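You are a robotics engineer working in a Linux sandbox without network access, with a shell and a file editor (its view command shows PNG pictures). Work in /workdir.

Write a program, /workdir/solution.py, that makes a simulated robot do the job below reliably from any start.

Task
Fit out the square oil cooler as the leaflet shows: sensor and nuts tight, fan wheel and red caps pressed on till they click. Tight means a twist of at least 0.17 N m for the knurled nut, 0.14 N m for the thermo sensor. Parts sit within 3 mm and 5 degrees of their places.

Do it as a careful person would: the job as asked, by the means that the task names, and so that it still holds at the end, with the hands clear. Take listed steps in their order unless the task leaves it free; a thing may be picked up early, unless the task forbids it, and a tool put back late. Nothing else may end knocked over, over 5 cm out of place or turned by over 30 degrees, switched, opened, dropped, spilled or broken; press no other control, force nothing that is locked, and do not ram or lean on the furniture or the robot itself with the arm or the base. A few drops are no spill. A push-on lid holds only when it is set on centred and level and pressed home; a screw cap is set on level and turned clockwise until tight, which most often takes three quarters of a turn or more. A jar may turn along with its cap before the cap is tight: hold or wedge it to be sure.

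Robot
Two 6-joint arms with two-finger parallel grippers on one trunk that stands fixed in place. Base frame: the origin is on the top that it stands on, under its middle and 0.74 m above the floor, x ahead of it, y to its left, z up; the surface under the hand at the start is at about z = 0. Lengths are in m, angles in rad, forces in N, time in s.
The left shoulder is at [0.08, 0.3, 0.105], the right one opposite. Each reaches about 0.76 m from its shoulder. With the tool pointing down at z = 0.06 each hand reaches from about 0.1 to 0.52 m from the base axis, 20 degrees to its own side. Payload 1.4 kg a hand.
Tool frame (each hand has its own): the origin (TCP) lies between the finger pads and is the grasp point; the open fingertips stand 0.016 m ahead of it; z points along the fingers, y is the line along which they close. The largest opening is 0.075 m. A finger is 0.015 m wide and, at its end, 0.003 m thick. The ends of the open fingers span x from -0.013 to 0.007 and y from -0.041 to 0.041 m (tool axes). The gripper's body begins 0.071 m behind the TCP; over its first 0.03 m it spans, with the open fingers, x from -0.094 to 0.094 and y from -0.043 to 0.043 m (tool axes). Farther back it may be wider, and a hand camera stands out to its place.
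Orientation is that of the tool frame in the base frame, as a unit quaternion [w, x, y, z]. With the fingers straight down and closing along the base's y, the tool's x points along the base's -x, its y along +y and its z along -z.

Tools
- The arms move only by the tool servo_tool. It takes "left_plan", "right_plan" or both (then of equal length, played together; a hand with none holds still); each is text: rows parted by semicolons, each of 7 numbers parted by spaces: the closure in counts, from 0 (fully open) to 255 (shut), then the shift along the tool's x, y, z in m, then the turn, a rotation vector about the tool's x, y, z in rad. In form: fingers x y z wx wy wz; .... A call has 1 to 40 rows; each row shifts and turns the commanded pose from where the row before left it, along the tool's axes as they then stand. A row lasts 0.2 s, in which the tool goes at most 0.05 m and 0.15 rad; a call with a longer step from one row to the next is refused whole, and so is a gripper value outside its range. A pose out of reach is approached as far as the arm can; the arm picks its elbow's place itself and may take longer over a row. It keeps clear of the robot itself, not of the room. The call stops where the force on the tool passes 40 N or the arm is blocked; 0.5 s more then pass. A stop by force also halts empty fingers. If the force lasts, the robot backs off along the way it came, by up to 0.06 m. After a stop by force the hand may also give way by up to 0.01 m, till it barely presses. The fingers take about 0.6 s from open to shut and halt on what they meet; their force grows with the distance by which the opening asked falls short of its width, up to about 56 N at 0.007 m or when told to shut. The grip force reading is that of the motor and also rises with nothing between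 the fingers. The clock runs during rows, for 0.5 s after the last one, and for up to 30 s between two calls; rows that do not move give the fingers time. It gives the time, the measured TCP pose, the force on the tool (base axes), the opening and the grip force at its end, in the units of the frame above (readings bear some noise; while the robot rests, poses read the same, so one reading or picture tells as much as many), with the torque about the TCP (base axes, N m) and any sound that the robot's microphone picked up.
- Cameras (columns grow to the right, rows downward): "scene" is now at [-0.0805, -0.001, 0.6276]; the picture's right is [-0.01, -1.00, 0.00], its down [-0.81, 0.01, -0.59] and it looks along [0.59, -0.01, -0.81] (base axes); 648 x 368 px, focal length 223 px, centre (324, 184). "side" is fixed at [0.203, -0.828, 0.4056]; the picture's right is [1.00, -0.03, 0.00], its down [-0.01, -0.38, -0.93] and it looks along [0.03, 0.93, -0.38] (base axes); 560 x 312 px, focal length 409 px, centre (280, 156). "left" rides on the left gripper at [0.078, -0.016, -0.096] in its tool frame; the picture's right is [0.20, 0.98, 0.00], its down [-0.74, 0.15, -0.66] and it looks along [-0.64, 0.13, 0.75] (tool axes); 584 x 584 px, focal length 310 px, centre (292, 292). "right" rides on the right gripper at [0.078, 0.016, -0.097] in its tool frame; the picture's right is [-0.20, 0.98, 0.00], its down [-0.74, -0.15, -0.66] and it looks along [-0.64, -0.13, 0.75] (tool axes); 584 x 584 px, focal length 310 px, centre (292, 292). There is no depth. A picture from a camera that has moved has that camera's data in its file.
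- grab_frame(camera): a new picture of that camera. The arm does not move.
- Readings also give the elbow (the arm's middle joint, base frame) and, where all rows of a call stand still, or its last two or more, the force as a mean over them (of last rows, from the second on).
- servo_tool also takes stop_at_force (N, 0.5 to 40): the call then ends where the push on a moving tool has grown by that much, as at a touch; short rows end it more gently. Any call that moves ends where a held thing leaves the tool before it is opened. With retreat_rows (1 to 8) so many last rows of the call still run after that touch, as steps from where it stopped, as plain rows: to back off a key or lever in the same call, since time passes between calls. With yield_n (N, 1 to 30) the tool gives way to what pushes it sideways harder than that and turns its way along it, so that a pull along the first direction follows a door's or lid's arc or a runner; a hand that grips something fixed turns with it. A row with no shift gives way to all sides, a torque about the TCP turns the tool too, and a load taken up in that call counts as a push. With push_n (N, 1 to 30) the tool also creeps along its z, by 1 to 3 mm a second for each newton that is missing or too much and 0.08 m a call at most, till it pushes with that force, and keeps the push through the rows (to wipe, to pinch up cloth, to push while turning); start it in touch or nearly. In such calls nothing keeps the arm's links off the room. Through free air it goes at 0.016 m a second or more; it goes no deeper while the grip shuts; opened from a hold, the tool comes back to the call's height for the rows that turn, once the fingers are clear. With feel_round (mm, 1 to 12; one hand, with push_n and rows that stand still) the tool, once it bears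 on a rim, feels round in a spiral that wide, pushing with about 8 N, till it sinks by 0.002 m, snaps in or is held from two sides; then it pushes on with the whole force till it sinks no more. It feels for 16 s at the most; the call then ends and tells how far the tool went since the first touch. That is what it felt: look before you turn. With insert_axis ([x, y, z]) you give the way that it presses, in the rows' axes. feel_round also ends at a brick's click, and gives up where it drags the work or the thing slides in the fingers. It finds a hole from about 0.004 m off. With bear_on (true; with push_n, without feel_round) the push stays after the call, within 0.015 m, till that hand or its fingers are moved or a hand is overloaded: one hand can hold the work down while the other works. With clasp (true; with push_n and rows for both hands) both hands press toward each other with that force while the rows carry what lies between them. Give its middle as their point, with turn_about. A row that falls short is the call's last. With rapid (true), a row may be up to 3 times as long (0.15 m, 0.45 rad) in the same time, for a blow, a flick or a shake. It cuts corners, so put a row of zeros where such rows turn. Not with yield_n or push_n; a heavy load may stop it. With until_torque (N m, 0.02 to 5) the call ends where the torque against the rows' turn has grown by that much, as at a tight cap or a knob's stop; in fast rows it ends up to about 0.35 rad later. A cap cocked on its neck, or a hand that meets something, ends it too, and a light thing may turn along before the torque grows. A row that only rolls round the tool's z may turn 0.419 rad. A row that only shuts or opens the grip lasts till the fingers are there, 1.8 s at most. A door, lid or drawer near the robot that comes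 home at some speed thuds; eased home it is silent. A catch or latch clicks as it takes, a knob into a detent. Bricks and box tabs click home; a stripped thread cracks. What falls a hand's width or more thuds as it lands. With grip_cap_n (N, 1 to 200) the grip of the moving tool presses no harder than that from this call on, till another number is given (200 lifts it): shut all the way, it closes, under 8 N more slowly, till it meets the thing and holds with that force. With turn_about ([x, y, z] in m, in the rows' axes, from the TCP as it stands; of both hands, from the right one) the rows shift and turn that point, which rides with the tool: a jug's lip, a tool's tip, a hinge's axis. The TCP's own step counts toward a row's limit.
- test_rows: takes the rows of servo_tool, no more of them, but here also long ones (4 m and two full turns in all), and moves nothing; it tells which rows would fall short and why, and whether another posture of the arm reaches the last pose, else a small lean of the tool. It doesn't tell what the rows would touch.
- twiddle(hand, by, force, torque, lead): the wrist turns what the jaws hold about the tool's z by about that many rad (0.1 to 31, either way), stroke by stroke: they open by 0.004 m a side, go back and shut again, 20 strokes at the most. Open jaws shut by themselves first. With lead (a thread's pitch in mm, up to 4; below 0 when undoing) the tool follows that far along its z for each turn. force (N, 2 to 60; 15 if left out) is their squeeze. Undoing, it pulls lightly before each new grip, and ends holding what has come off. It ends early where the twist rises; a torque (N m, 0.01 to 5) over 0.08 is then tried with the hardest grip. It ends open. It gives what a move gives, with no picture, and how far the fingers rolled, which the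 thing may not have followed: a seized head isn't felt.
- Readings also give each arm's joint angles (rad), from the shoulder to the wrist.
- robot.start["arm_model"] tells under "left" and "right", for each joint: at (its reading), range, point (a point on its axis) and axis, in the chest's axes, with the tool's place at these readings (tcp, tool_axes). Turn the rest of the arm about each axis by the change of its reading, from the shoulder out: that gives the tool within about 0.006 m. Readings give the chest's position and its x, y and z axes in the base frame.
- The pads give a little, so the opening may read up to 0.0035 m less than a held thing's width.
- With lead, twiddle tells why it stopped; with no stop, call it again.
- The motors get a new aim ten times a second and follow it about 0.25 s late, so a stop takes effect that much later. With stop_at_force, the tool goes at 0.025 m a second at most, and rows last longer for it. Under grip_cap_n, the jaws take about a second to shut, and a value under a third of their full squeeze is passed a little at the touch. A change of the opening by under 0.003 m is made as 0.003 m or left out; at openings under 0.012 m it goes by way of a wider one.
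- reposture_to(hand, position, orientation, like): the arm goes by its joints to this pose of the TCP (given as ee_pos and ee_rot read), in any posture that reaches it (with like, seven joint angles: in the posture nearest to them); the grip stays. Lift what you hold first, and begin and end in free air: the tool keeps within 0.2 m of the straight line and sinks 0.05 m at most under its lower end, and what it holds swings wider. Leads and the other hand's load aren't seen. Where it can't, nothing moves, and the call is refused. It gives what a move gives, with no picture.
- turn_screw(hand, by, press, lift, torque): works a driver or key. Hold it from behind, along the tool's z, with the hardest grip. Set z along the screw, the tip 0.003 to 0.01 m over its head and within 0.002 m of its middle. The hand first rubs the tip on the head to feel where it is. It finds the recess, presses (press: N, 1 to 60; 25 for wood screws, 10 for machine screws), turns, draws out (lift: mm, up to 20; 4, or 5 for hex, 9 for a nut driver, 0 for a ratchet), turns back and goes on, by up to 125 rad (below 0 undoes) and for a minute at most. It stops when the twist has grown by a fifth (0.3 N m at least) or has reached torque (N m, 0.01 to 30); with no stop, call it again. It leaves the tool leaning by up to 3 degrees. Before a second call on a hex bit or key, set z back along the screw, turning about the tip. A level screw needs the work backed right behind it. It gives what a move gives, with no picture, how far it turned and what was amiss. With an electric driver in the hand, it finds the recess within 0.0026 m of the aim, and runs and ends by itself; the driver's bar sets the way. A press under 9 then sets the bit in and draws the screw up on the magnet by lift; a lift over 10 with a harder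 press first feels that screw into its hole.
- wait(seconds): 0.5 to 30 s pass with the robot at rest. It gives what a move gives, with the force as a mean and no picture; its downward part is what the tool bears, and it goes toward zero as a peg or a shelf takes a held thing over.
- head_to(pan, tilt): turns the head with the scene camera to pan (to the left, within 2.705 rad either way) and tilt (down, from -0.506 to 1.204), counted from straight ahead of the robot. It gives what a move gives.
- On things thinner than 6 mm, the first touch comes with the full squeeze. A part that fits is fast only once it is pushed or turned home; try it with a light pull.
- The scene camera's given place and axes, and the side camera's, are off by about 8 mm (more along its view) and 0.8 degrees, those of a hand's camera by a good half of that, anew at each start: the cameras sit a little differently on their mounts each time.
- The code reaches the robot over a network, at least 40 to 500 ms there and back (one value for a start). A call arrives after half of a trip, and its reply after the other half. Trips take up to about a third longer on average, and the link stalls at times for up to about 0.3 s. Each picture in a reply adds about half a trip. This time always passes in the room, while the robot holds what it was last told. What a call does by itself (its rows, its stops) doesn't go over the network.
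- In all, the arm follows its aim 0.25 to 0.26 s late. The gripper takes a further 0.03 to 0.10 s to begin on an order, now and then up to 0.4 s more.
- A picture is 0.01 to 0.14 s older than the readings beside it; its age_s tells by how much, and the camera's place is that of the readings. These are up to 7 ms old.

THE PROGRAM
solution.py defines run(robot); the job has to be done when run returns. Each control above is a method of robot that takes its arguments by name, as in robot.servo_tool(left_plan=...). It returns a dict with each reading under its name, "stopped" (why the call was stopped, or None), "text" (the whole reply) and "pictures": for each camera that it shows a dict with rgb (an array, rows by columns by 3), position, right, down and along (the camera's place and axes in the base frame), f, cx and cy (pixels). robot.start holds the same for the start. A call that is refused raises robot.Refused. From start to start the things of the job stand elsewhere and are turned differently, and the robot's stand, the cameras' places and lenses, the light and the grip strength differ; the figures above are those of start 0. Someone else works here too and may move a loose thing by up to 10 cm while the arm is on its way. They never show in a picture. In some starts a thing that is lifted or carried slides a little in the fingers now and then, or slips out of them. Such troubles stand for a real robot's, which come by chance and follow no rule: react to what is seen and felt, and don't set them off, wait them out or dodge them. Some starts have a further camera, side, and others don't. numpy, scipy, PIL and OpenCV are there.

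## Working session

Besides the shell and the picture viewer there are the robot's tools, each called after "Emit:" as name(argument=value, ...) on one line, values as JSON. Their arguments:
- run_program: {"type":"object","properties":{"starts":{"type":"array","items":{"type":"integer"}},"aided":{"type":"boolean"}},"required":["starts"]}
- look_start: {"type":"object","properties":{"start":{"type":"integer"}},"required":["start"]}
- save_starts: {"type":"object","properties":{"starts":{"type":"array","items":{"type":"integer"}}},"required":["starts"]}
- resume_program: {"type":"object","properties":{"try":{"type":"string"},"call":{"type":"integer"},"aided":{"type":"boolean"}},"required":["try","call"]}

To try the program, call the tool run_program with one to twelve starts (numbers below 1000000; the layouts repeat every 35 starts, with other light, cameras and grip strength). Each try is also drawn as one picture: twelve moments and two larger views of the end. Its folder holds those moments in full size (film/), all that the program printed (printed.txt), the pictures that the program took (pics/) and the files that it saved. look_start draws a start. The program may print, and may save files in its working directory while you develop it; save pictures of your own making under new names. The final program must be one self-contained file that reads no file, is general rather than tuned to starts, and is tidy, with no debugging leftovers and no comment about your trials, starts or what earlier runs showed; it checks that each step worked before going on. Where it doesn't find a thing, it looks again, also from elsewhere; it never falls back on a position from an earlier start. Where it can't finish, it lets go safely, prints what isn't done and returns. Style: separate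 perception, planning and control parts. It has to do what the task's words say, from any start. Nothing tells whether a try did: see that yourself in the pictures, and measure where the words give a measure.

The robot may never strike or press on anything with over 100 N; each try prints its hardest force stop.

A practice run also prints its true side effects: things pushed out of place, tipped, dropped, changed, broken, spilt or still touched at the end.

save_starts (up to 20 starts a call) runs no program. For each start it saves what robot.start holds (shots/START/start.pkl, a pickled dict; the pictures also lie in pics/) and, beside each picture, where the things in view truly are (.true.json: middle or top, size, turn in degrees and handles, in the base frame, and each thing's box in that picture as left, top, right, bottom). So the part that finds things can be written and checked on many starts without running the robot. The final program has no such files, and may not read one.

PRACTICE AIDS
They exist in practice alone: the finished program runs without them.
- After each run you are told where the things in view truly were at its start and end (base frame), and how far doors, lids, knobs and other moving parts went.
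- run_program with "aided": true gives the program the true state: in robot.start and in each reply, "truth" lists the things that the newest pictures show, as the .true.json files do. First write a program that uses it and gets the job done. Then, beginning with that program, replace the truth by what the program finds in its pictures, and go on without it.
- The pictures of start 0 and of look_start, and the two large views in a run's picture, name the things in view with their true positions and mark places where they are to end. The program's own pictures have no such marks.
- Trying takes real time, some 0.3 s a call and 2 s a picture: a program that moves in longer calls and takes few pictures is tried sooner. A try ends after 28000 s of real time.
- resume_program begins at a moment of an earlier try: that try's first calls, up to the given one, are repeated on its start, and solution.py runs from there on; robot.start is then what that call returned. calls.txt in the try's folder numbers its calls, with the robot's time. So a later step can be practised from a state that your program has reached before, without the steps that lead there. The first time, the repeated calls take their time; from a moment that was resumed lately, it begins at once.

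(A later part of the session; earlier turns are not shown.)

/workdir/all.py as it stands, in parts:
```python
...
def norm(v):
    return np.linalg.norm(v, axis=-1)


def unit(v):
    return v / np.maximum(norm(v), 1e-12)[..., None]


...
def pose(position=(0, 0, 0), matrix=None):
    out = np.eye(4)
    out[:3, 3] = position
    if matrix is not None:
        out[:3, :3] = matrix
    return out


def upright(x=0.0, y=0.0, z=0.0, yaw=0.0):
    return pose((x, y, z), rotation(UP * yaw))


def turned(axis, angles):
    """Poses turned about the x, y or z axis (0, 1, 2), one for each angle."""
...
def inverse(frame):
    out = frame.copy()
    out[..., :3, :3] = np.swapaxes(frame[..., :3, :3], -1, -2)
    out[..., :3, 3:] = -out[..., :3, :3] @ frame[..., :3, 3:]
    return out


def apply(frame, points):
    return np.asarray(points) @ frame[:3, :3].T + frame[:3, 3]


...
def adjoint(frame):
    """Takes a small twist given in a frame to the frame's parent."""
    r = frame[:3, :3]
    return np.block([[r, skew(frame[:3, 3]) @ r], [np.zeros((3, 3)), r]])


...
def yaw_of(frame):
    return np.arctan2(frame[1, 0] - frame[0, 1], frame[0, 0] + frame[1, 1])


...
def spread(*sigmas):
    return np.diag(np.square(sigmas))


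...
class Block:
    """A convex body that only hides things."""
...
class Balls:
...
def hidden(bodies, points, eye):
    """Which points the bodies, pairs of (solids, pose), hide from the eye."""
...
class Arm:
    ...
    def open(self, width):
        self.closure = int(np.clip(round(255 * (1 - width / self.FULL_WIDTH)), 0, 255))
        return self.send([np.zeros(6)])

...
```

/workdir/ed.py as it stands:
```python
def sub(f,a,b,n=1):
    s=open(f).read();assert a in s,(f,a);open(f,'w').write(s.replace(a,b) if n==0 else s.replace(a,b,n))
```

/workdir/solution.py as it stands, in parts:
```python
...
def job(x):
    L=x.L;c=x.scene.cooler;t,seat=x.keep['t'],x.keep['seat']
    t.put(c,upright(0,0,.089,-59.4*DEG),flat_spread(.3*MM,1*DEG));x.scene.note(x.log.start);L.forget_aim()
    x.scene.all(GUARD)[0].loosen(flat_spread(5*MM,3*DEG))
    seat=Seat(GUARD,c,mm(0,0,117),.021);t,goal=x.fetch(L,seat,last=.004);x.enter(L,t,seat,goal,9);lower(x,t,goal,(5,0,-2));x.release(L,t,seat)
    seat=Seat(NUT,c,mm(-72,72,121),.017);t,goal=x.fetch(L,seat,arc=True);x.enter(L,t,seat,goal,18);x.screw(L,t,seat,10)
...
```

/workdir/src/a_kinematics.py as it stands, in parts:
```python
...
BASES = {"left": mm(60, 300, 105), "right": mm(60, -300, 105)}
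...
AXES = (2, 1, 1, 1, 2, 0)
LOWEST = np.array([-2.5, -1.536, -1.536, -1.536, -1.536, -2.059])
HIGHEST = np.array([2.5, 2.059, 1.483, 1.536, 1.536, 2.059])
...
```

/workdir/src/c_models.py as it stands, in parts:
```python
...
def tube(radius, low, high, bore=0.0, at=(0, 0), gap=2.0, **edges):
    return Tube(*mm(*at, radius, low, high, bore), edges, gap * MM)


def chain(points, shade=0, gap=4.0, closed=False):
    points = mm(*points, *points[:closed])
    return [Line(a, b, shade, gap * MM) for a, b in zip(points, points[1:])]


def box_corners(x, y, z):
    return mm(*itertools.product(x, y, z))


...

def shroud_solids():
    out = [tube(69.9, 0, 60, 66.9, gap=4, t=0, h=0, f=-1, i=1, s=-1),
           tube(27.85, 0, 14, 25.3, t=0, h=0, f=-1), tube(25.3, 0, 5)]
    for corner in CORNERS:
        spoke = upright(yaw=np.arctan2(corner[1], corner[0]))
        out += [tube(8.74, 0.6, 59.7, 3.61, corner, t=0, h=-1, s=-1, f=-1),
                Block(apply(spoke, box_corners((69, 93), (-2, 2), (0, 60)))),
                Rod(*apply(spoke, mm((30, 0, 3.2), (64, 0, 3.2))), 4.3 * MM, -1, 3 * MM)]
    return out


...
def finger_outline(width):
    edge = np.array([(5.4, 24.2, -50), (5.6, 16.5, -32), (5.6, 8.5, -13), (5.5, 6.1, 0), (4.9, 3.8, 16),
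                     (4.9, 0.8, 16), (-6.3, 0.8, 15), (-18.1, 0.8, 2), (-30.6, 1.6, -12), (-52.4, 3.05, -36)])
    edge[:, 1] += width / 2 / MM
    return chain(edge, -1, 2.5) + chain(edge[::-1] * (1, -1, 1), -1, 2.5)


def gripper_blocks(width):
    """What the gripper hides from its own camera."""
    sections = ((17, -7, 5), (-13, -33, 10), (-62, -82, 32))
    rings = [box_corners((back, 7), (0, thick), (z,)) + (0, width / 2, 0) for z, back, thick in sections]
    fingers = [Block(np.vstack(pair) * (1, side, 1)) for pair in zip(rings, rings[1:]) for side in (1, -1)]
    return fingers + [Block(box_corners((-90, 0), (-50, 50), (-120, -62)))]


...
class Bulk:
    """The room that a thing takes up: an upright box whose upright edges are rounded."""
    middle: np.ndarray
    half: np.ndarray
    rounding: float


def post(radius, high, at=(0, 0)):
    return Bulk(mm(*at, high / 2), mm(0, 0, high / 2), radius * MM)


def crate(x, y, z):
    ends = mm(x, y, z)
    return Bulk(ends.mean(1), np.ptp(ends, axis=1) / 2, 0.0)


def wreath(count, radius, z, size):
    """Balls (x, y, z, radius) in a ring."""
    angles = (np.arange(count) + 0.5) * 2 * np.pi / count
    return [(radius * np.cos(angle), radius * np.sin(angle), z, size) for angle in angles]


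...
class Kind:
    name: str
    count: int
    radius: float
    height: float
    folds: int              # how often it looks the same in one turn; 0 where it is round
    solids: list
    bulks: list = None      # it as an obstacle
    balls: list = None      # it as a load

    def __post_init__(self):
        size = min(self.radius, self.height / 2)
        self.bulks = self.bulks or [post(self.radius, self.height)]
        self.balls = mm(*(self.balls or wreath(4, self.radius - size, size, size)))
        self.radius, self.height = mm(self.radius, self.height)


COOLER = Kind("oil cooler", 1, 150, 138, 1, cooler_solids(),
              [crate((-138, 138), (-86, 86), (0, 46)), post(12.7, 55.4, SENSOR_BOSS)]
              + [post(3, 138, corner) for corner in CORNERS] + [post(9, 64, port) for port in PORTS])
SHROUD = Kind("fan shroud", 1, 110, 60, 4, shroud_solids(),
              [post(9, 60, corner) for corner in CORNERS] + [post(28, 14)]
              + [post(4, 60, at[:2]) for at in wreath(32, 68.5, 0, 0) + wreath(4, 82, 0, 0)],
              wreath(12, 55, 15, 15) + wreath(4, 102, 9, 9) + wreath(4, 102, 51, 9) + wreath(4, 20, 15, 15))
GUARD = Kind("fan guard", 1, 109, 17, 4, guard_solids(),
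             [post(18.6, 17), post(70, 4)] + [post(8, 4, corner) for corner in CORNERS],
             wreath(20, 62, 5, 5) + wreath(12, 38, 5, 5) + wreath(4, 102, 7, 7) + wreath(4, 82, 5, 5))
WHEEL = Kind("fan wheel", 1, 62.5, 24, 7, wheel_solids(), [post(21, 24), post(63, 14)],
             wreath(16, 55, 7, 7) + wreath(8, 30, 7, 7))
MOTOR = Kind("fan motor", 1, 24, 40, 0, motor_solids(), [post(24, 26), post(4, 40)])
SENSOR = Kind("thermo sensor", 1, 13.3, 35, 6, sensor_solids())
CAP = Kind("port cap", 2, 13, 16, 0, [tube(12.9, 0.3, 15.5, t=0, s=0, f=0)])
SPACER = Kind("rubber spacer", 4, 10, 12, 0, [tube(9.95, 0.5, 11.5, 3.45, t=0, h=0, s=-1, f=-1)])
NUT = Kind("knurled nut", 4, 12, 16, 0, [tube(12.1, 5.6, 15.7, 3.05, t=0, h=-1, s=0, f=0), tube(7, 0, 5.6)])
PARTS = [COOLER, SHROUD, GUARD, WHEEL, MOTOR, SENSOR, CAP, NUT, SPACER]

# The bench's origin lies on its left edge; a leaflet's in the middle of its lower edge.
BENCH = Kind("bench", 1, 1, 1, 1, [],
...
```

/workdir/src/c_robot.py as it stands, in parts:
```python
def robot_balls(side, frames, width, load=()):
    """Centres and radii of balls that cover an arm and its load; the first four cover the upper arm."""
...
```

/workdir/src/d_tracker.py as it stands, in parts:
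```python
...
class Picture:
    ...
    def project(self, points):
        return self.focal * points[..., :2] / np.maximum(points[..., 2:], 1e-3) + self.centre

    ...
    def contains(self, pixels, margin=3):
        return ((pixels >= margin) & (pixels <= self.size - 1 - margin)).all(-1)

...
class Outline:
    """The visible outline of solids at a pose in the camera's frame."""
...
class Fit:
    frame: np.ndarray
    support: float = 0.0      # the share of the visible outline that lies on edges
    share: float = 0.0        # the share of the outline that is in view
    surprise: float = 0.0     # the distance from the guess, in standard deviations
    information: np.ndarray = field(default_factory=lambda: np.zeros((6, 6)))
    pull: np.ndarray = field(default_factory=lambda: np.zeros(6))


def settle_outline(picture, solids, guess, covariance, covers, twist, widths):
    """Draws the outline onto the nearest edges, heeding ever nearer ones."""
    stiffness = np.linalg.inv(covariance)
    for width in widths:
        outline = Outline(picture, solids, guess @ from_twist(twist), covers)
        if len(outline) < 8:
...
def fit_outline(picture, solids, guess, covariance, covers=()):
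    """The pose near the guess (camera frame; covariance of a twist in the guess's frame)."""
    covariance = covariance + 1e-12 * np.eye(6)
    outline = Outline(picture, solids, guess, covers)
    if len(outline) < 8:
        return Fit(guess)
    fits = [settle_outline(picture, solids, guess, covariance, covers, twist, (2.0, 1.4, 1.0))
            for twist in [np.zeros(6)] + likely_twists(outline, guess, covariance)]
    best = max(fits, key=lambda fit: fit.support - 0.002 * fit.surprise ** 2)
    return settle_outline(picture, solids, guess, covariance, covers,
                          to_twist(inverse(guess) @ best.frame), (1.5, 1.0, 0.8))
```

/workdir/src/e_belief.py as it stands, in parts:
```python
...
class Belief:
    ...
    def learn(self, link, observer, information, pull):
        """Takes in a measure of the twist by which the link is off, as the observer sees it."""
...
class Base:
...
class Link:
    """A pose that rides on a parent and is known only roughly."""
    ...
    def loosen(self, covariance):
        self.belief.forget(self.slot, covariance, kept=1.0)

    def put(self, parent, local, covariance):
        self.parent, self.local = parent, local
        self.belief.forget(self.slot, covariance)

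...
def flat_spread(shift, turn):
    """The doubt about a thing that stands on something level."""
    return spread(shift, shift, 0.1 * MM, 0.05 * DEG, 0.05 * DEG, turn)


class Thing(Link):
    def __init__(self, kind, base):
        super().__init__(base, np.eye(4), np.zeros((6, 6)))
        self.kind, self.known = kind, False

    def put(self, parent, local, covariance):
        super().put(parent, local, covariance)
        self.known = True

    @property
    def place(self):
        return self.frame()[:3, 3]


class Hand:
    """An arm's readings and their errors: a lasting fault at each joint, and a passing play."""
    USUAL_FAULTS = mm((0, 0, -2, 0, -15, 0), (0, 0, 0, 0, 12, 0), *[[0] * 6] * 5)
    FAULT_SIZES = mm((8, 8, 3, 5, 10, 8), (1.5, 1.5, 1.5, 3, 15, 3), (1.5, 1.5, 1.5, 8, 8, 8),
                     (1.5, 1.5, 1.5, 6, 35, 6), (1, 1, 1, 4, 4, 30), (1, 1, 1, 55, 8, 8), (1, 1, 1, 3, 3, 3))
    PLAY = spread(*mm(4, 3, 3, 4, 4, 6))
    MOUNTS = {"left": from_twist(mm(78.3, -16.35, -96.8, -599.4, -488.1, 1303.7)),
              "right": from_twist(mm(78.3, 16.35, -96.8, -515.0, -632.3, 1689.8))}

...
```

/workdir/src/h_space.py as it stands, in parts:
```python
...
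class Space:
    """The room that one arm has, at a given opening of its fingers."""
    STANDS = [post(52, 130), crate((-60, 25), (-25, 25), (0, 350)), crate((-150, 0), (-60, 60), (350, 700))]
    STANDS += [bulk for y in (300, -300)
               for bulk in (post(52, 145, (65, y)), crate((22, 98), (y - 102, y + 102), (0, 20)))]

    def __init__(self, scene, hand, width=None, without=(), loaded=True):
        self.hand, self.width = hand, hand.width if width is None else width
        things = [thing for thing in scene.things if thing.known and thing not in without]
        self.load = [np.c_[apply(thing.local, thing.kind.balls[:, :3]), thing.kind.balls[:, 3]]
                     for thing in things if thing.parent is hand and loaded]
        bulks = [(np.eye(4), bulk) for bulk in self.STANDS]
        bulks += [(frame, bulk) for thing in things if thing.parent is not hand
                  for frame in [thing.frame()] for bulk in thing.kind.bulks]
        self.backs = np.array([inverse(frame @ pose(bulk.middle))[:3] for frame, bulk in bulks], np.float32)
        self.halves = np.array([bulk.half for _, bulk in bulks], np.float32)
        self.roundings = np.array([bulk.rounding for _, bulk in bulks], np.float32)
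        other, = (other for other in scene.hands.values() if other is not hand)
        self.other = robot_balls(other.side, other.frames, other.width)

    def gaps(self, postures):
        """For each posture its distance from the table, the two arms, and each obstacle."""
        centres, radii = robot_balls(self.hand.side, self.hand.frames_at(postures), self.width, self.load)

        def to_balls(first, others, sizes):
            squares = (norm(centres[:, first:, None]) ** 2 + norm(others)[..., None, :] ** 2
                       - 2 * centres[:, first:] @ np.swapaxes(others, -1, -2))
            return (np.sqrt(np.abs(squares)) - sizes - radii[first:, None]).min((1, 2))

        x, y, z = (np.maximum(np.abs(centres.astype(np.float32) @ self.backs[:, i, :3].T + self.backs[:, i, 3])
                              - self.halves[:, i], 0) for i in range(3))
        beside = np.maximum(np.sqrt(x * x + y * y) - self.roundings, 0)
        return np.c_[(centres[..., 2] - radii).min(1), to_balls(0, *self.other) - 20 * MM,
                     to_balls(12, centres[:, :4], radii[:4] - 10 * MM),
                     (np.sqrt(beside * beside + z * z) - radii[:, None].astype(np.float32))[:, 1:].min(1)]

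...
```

View /workdir/v/a.png

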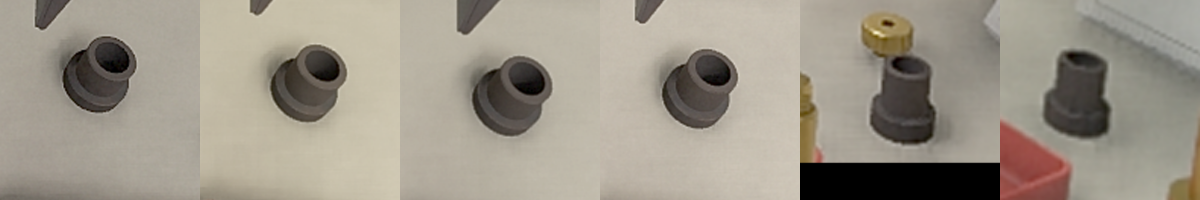

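```bash
cd /workdir && python - <<'EOF'
from ed import sub
f='src/c_models.py'
s=open(f).read()
s=s[:s.index("# The bench's origin")]+'''# What stands about. The bench's origin lies on its left edge, under a shelf; a leaflet's in
# the middle of its lower edge. The right end of the bench is taken up by another job.
BENCH_TOP = crate((-62, 731), (-1030, 0), (0, 0))
OTHER_JOB = (150, 500), (-1400, -1045), (0, 130)
BENCH = Kind("bench", 1, 1500, 0, 1,
             chain([(-62, -1200, 0), (-62, 0, 0), (731, 0, 0), (731, -250, 0)], -1, 15)
             + chain([(600, 45, 205), (97, 45, 205), (97, 295, 205)], 0, 15)
             + chain([(600, 45, 187), (97, 45, 187)], 0, 15) + [Block(box_corners(*OTHER_JOB))],
             [crate((85, 740), (35, 600), (0, 600)), crate((735, 800), (-2000, 600), (0, 900)), crate(*OTHER_JOB)],
             roughness=6)
LEAFLET = Kind("leaflet", 2, 260, 265, 1,
               chain([(0, 210, 3), (0, -210, 3), (148, -210, 265), (148, 210, 265)], 1, 15, True)
               + [Block(mm(*[(x, y, z) for y in (-210, 210) for x, z in ((0, 0), (149, 264), (190, 0))]))],
               [crate((0.55 * z - 18, 190), (-216, 216), (0, z)) for z in np.linspace(26.5, 265, 10)], roughness=2)
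TRAY = Kind("scrap tray", 1, 82, 26, 2,
            chain([(60, 53, 25), (-60, 53, 25), (-60, -53, 25), (60, -53, 25)], 0, 8, True)
            + [Block(box_corners((-59, 59), (-52, 52), (0, 24)))], [crate((-63, 63), (-56, 56), (0, 27))], roughness=3)
INSULATOR = Kind("burnt insulator", 1, 14, 32, 0,
                 [tube(14, 0.3, 10, t=0, s=-1, f=-1), tube(10.3, 10, 31.7, 7.6, t=0, h=-1, s=-1)], roughness=1)
CLUTTER = [TRAY, INSULATOR]
KINDS = sorted([BENCH, LEAFLET] + CLUTTER + PARTS, key=lambda kind: -kind.radius)


'''
s=s.replace("    balls: list = None      # it as a load\n","    balls: list = None      # it as a load\n    roughness: float = 0.15  # by how much its outline may be wrong\n")
s=s.replace("self.radius, self.height = mm(self.radius, self.height)","self.radius, self.height, self.roughness = mm(self.radius, self.height, self.roughness)")
s=s.replace('''    rounding: float
''','''    rounding: float

    def distance(self, points):
        """Measured level; under zero within its rounding."""
        return norm(np.maximum(np.abs(points - self.middle) - self.half, 0)[..., :2]) - self.rounding
''').replace(")))]\n\n\n\ndef shroud",")))]\n\n\ndef shroud")
open(f,'w').write(s)
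sub('src/e_belief.py','''    @property
    def place(self):
        return self.frame()[:3, 3]
''','''    @property
    def place(self):
        return self.frame()[:3, 3]

    def distance(self, points):
        local = apply(inverse(self.frame()), points)
        return np.min([bulk.distance(local) for bulk in self.kind.bulks], 0)

    def drift(self, shift, turn):
        """The doubt that comes of its sliding over a level surface."""
        level = adjoint(pose(matrix=self.frame()[:3, :3].T))
        return level @ flat_spread(shift, turn) @ level.T
''')
EOF
cat > src/f_scene.py <<'EOF'
class View:
    """A picture with its camera. It holds until the camera, or what it shows, moves."""
    ENOUGH, PLENTY = 0.5, 0.68      # shares of an outline that lie on edges

    def __init__(self, scene, camera, picture):
        self.scene, self.camera, self.picture = scene, camera, picture

    def robot_covers(self):
        covers, back = [], inverse(self.camera.frame())
        for hand in self.scene.hands.values():
            if hand.camera is self.camera:
                covers.append((gripper_blocks(hand.width), back @ hand.frame()))
            else:
                covers.append(([Balls(*robot_balls(hand.side, hand.frames, hand.width))], back))
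        return covers

    def covers(self, thing, guess):
        """The solids that may stand between the camera and a thing."""
        def cone(kind, frame):
            middle = apply(frame, UP * kind.height / 2)
            size = np.hypot(kind.radius, kind.height / 2) / norm(middle)
            return unit(middle), np.arcsin(size) if size < 1 else np.pi

        covers, (way, width) = self.robot_covers(), cone(thing.kind, guess)
        for other in self.scene.known():
            frame = other.frame(self.camera)
            other_way, other_width = cone(other.kind, frame)
            if other is not thing and way @ other_way > np.cos(min(np.pi, width + other_width)):
                covers.append((other.kind.solids, frame))
        return covers

    def share(self, thing):
        guess = thing.frame(self.camera)
        return Outline(self.picture, thing.kind.solids, guess, self.covers(thing, guess)).share

    def match(self, thing, doubt):
        guess = thing.frame(self.camera)
        doubt = doubt + spread(*[0.7 * MM] * 3, *[0.2 * DEG] * 3)
        return fit_outline(self.picture, thing.kind.solids, guess, doubt, self.covers(thing, guess))

    def accept(self, link, fit, size, roughness):
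        """Learns from a fit, allowing for the faults of an outline of that size."""
        eye, size = inverse(fit.frame)[:3, 3], size * np.sqrt(fit.share)
        faults = spread(1, 1, 1, *[1.3 / size] * 3)
        faults[:3, :3] += np.outer(eye, eye) / size ** 2
        damping = np.linalg.inv(np.eye(6) + fit.information @ faults * roughness ** 2)
        link.belief.learn(link, self.camera, damping @ fit.information, damping @ fit.pull)

    def locate(self, thing, leeway=None):
        """Whether the thing is where it is believed to be, or within a leeway. Refines the belief."""
        if leeway is None:
            leeway = thing.drift(5 * MM, 4 * DEG * bool(thing.kind.folds))
        doubt = 1.5 * thing.doubt(self.camera)
        fit, moved = self.match(thing, doubt), False
        if fit.share and (fit.support < self.PLENTY or fit.surprise > 4):
            other = self.match(thing, doubt + leeway)
            if other.merit > fit.merit + 0.03 / np.sqrt(fit.share) or fit.surprise > 4:
                fit, moved = other, True
        found = fit.support > self.ENOUGH and fit.share > 0.05 + 0.1 * moved and fit.surprise < 5
        if found:
            thing.loosen(leeway * moved)
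            self.accept(thing, fit, thing.kind.radius, thing.kind.roughness)
        return found

    def review(self, reach, skip=()):
        """Locates the things on the bench that are in plain view, and forgets those that are gone."""
        for thing in self.scene.known():
            away = norm(thing.frame(self.camera)[:3, 3])
            if thing.parent is self.scene.base and thing not in skip and away < min(reach, 50 * thing.kind.radius):
                share = self.share(thing)
                if share > 0.3 and not self.locate(thing) and share > 0.6 and thing.kind in PARTS + CLUTTER:
                    thing.known = False


class Scene:
    def __init__(self, robot):
        self.robot, self.base = robot, Base()
        self.hands = {side: Hand(side, self.base, robot.start) for side in BASES}
        self.head = Link(self.base, np.eye(4), np.zeros((6, 6)))
        self.head_camera = Link(self.head, np.eye(4), spread(*mm(6, 6, 10), *[0.6 * DEG] * 3))
        self.things = [Thing(kind, self.base) for kind in KINDS for _ in range(kind.count)]
        self.bench, self.cooler = self.all(BENCH) + self.all(COOLER)
        self.pictures = {name: Picture(robot.start["pictures"][name]) for name in ("scene", *BASES)}
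        for hand in self.hands.values():
            self.calibrate(hand)

    def all(self, kind):
        return [thing for thing in self.things if thing.kind is kind]

    def known(self):
        return [thing for thing in self.things if thing.known]

    def note(self, reply):
        for hand in self.hands.values():
            hand.note(reply)

    def view(self, name):
        if name in self.hands:
            return View(self, self.hands[name].camera, self.pictures[name])
        self.head.local = self.pictures[name].read_pose
        return View(self, self.head_camera, self.pictures[name])

    def look(self, name):
        self.pictures[name] = Picture(self.robot.grab_frame(camera=name)["pictures"][name])
        return self.view(name)

    def calibrate(self, hand):
        """Learns how a hand's camera sits from how it sees the open fingers."""
        view, fingers = self.view(hand.side), hand.fingers
        fit = fit_outline(view.picture, finger_outline(hand.width), fingers.frame(hand.camera),
                          fingers.doubt(hand.camera))
        if fit.support > 0.7:
            view.accept(fingers, fit, 40 * MM, 0.15 * MM)

    def clearance(self, spots, without=()):
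        """How far spots on the bench are from the nearest thing that stands on it."""
        return np.min([bulk.distance(spots) for bulk in ROBOT_STANDS]
                      + [thing.distance(spots) for thing in self.known()
                         if thing.parent is self.base and thing not in without], 0)

    def free_spots(self, step, room, without=()):
        middle, half = BENCH_TOP.middle, BENCH_TOP.half - room
        grid = np.mgrid[-half[0]:half[0]:step, -half[1]:half[1]:step, :1].reshape(3, -1).T
        spots = apply(self.bench.frame(), grid + middle) * (1, 1, 0)
        return spots[self.clearance(spots, without) > room]


EOF
cat > src/g_finder.py <<'EOF'
# ======================================================================================
# Perception: finding things by their colours
# ======================================================================================

def ring(radius, z, count=8):
    return mm(*wreath(count, radius, z, 0))[:, :3]


def oblong(x, y, z):
    return mm(*[(x * i, y * j, z) for i in (-1, -0.5, 0, 0.5, 1) for j in (-1, 0, 1) if j or abs(i) == 1])


# For each kind its tint, points that have the tint, and points round it that have not.
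LOOKS = {
    COOLER: ("grey", [oblong(122, 68, 44), oblong(60, 25, 44)], oblong(165, 110, 25)),
    SHROUD: ("black", [ring(68, 30, 16), ring(18, 6, 6)], ring(125, 30, 12)),
    GUARD: ("black", [ring(13, 12)], ring(38, 8, 12)),
    TRAY: ("red", [oblong(45, 38, 15)], oblong(85, 78, 15)),
    WHEEL: ("orange", [ring(12, 20, 4), ring(48, 8, 12)], ring(80, 8, 12)),
    MOTOR: ("steel", [ring(9, 26, 4), ring(19, 26)], ring(42, 16, 10)),
    INSULATOR: ("black", [ring(9, 6, 5), ring(5, 26, 5)], ring(36, 16, 10)),
    SENSOR: ("brass", [ring(9, 13)], ring(27, 12, 10)),
    CAP: ("red", [ring(9, 11)], ring(25, 8, 10)),
    NUT: ("brass", [ring(8, 12)], ring(23, 10, 10)),
    SPACER: ("black", [ring(6.5, 8)], ring(19, 6, 10)),
}


def ramp(value, start, end):
    return np.clip((value - start) / (end - start), 0, 1)


class Finder:
    """Looks in one view for the things whose places are not known."""

    def __init__(self, view):
        self.view, self.scene, self.picture = view, view.scene, view.picture
        self.back = inverse(view.camera.frame())
        self.tints = self.tint_maps(self.open_pixels())

    def pixels(self, points):
        return self.picture.project(apply(self.back, points))

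    def open_pixels(self):
        """A mask of where the bench top is not hidden by anything known."""
        size, cell = self.picture.size, 6
        grid = np.stack(np.meshgrid(*[np.arange(cell / 2, length, cell) for length in size]), -1)
        rays, eye = self.picture.rays(grid.reshape(-1, 2)), inverse(self.back)
        points = rays * ((eye[2, 3] - 10 * MM) / np.maximum(-rays @ eye[2, :3], 0.1))[:, None]
        covers = self.view.robot_covers() + [(thing.kind.solids, self.back @ thing.frame())
                                             for thing in self.scene.known() if thing.kind is not GUARD]
        on_bench = BENCH_TOP.distance(apply(inverse(self.back @ self.scene.bench.frame()), points)) < 10 * MM
        mask = (on_bench & ~hidden(covers, points, np.zeros(3))).reshape(grid.shape[:2])
        return cv2.resize(mask.astype(np.float32), tuple(size)) > 0.9

    def tint_maps(self, mask):
        """How much each pixel has each tint, judged against the bench top's colour."""
        shade = np.log(self.picture.smooth + 6)
        bench = (shade[mask] if mask.sum() > 1000 else shade.reshape(-1, 3))[::7]
        shade = shade - np.median(bench[bench.mean(1) >= np.median(bench.mean(1))], 0)
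        light, red, yellow = shade.mean(2), shade[..., 0] - shade[..., 1], shade[..., 1] - shade[..., 2]
        black = ramp(light, -0.5, -0.85) * ramp(yellow, 0.25, 0.1) * ramp(red, 0.25, 0.12)
        tints = {"red": ramp(red, 0.45, 0.85) * ramp(yellow, 0.55, 0.25),
                 "orange": ramp(red, 0.35, 0.55) * ramp(yellow, 0.4, 0.7),
                 "brass": ramp(yellow, 0.12, 0.33) * ramp(red, 0.5, 0.35),
                 "steel": ramp(red + yellow, -0.05, -0.15), "black": black,
                 "grey": np.maximum(black, ramp(red + yellow, -0.04, -0.11))}
        return {name: (tint * mask).astype(np.float32) for name, tint in tints.items()}

    def proposals(self, kind):
        """Likely poses of a kind of thing, as pairs of score and pose."""
        tint, inner, outer = LOOKS[kind]
        spots = self.scene.free_spots(3 * MM + kind.radius / 15, min(kind.radius / 3, 20 * MM))
        spots = spots[self.picture.contains(self.pixels(spots)) & (norm(apply(self.back, spots)) < 50 * kind.radius)]
        if not len(spots):
            return []

        def mean(points):
            pixels = self.pixels(spots[:32000, None] + points).astype(np.float32)
            return cv2.remap(self.tints[tint], pixels, None, cv2.INTER_LINEAR).mean(1)

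        turns = turned(2, np.arange(0, 180 if kind.folds in (1, 2) else 1, 12) * DEG)
        table = np.array([mean(apply(turn, np.vstack(inner))) - mean(apply(turn, outer)) for turn in turns])
        scores, out = table.max(0), []
        while len(out) < kind.count + 2 + 3 * (kind.radius < 20 * MM) and scores.max() > 0.45:
            best = scores.argmax()
            near = norm(spots[:len(scores)] - spots[best]) < 1.6 * kind.radius
            middle = spots[:len(scores)][near & (scores > scores[best] - 0.03)].mean(0)
            out.append((scores[best], pose(middle) @ turns[table[:, best].argmax()]))
            scores[near] = 0
        return out

    def trial(self, thing, frame):
        """Fits a thing that is seen in a direction, however unsure the camera's own pose is."""
        kind, camera = thing.kind, self.view.camera
        turn = {0: 0, 1: 8, 2: 30}.get(kind.folds, 90 / max(kind.folds, 1)) * DEG
        Link.put(thing, self.scene.base, frame, flat_spread(50 * MM, turn + 1e-4))
        sight = unit(inverse(thing.frame(camera))[:3, 3])
        across = block_diag(np.eye(3) - np.outer(sight, sight), np.zeros((3, 3))) / (3 * MM + kind.radius / 18) ** 2
        return self.view.match(thing, np.linalg.inv(np.linalg.inv(thing.doubt(camera)) + across))

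    def unknown(self, kind):
        return next((thing for thing in self.scene.all(kind) if not thing.known), None)

    def discover(self, kinds):
        """Fits all proposals; where two kinds claim one place, the better fit has it."""
        claims = []
        for kind in filter(self.unknown, kinds):
            for score, frame in self.proposals(kind):
                for yaw in (0, np.pi) if kind.folds == 1 else (0,):
                    fit = self.trial(self.unknown(kind), frame @ turned(2, yaw))
                    if fit.support > 0.55 and fit.share > 0.5:
                        claims.append((fit.merit + 0.2 * score, kind, fit.frame))
        for _, kind, seen in sorted(claims, key=lambda claim: -claim[0]):
            eye, thing = self.view.camera.frame(), self.unknown(kind)
            ray = eye[:3, :3] @ seen[:3, 3]
            place = eye[:3, 3] - ray * eye[2, 3] / ray[2]
            if thing and self.scene.clearance(place) > min(kind.radius / 2, 20 * MM):
                fit = self.trial(thing, upright(*place, yaw_of(eye @ seen)))
                if fit.support > View.ENOUGH:
                    self.view.accept(thing, fit, kind.radius, kind.roughness)
                    thing.known = True


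def discover(view):
    """Finds what it can of the things that are not known, the large ones first."""
    for large in (True, False):
        kinds = {thing.kind for thing in view.scene.things if not thing.known}
        kinds = [kind for kind in LOOKS if kind in kinds and (kind.radius > 50 * MM) == large]
        if set(kinds) & set(PARTS):
            Finder(view).discover(kinds)


def find_room(view):
    """Whether the bench and its leaflets are known, after this view from the head."""
    scene, bench = view.scene, view.scene.bench

    def find(thing, frames, doubt):
        fits = []
        for frame in frames:
            Link.put(thing, scene.base, frame, doubt)
            fits.append(view.match(thing, thing.doubt(view.camera)))
        best = int(np.argmax([fit.merit * (fit.share > 0.3) for fit in fits]))
        if fits[best].support > 0.62 and fits[best].share > 0.3:
            thing.put(scene.base, frames[best], doubt)
            view.accept(thing, fits[best], thing.kind.radius, thing.kind.roughness)

    if not bench.known:
        find(bench, [upright(0, y) for y in np.arange(0.3, 1.2, 0.1)], flat_spread(40 * MM, 0.5 * DEG))
    for leaflet, sides in zip(scene.all(LEAFLET), ((-0.35, -0.5, -0.65), (-0.95, -1.1, -1.25))):
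        if bench.known and not leaflet.known:
            find(leaflet, [bench.frame() @ upright(0.52, y) for y in sides], flat_spread(45 * MM, 1.5 * DEG))
    return all(thing.known for thing in scene.all(LEAFLET))


EOF
python - <<'EOF'
from ed import sub
sub('src/d_tracker.py','''np.zeros(6))


def settle''','''np.zeros(6))

    @property
    def merit(self):
        return self.support - 0.002 * self.surprise ** 2


def settle''')
sub('src/d_tracker.py','fit.support - 0.002 * fit.surprise ** 2)','fit.merit)')
s=open('src/c_robot.py').read()
open('src/c_robot.py','w').write('''ROBOT_STANDS = [post(52, 130), crate((-60, 25), (-25, 25), (0, 350)), crate((-150, 0), (-60, 60), (350, 700))]
ROBOT_STANDS += [bulk for y in (300, -300)
                 for bulk in (post(52, 145, (65, y)), crate((22, 98), (y - 102, y + 102), (0, 20)))]


'''+s)
s=open('src/h_space.py').read()
s=s[:s.index('    STANDS = ')]+s[s.index('\n    def __init__(self, scene, hand'):]
s=s.replace('self.STANDS','ROBOT_STANDS').replace("for thing in scene.things if thing.known and thing not in without]","for thing in scene.known() if thing not in without]\n        self.floor = 0.0 if scene.cooler.known else 0.09")
s=s.replace("(centres[..., 2] - radii).min(1),","(centres[..., 2] - radii).min(1) - self.floor,")
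open('src/h_space.py','w').write(s)
sub('src/a_kinematics.py','[-2.5, -1.536, -1.536,','[-2.5, -1.536, -1.25,')
EOF
```

```text
(no output)
```

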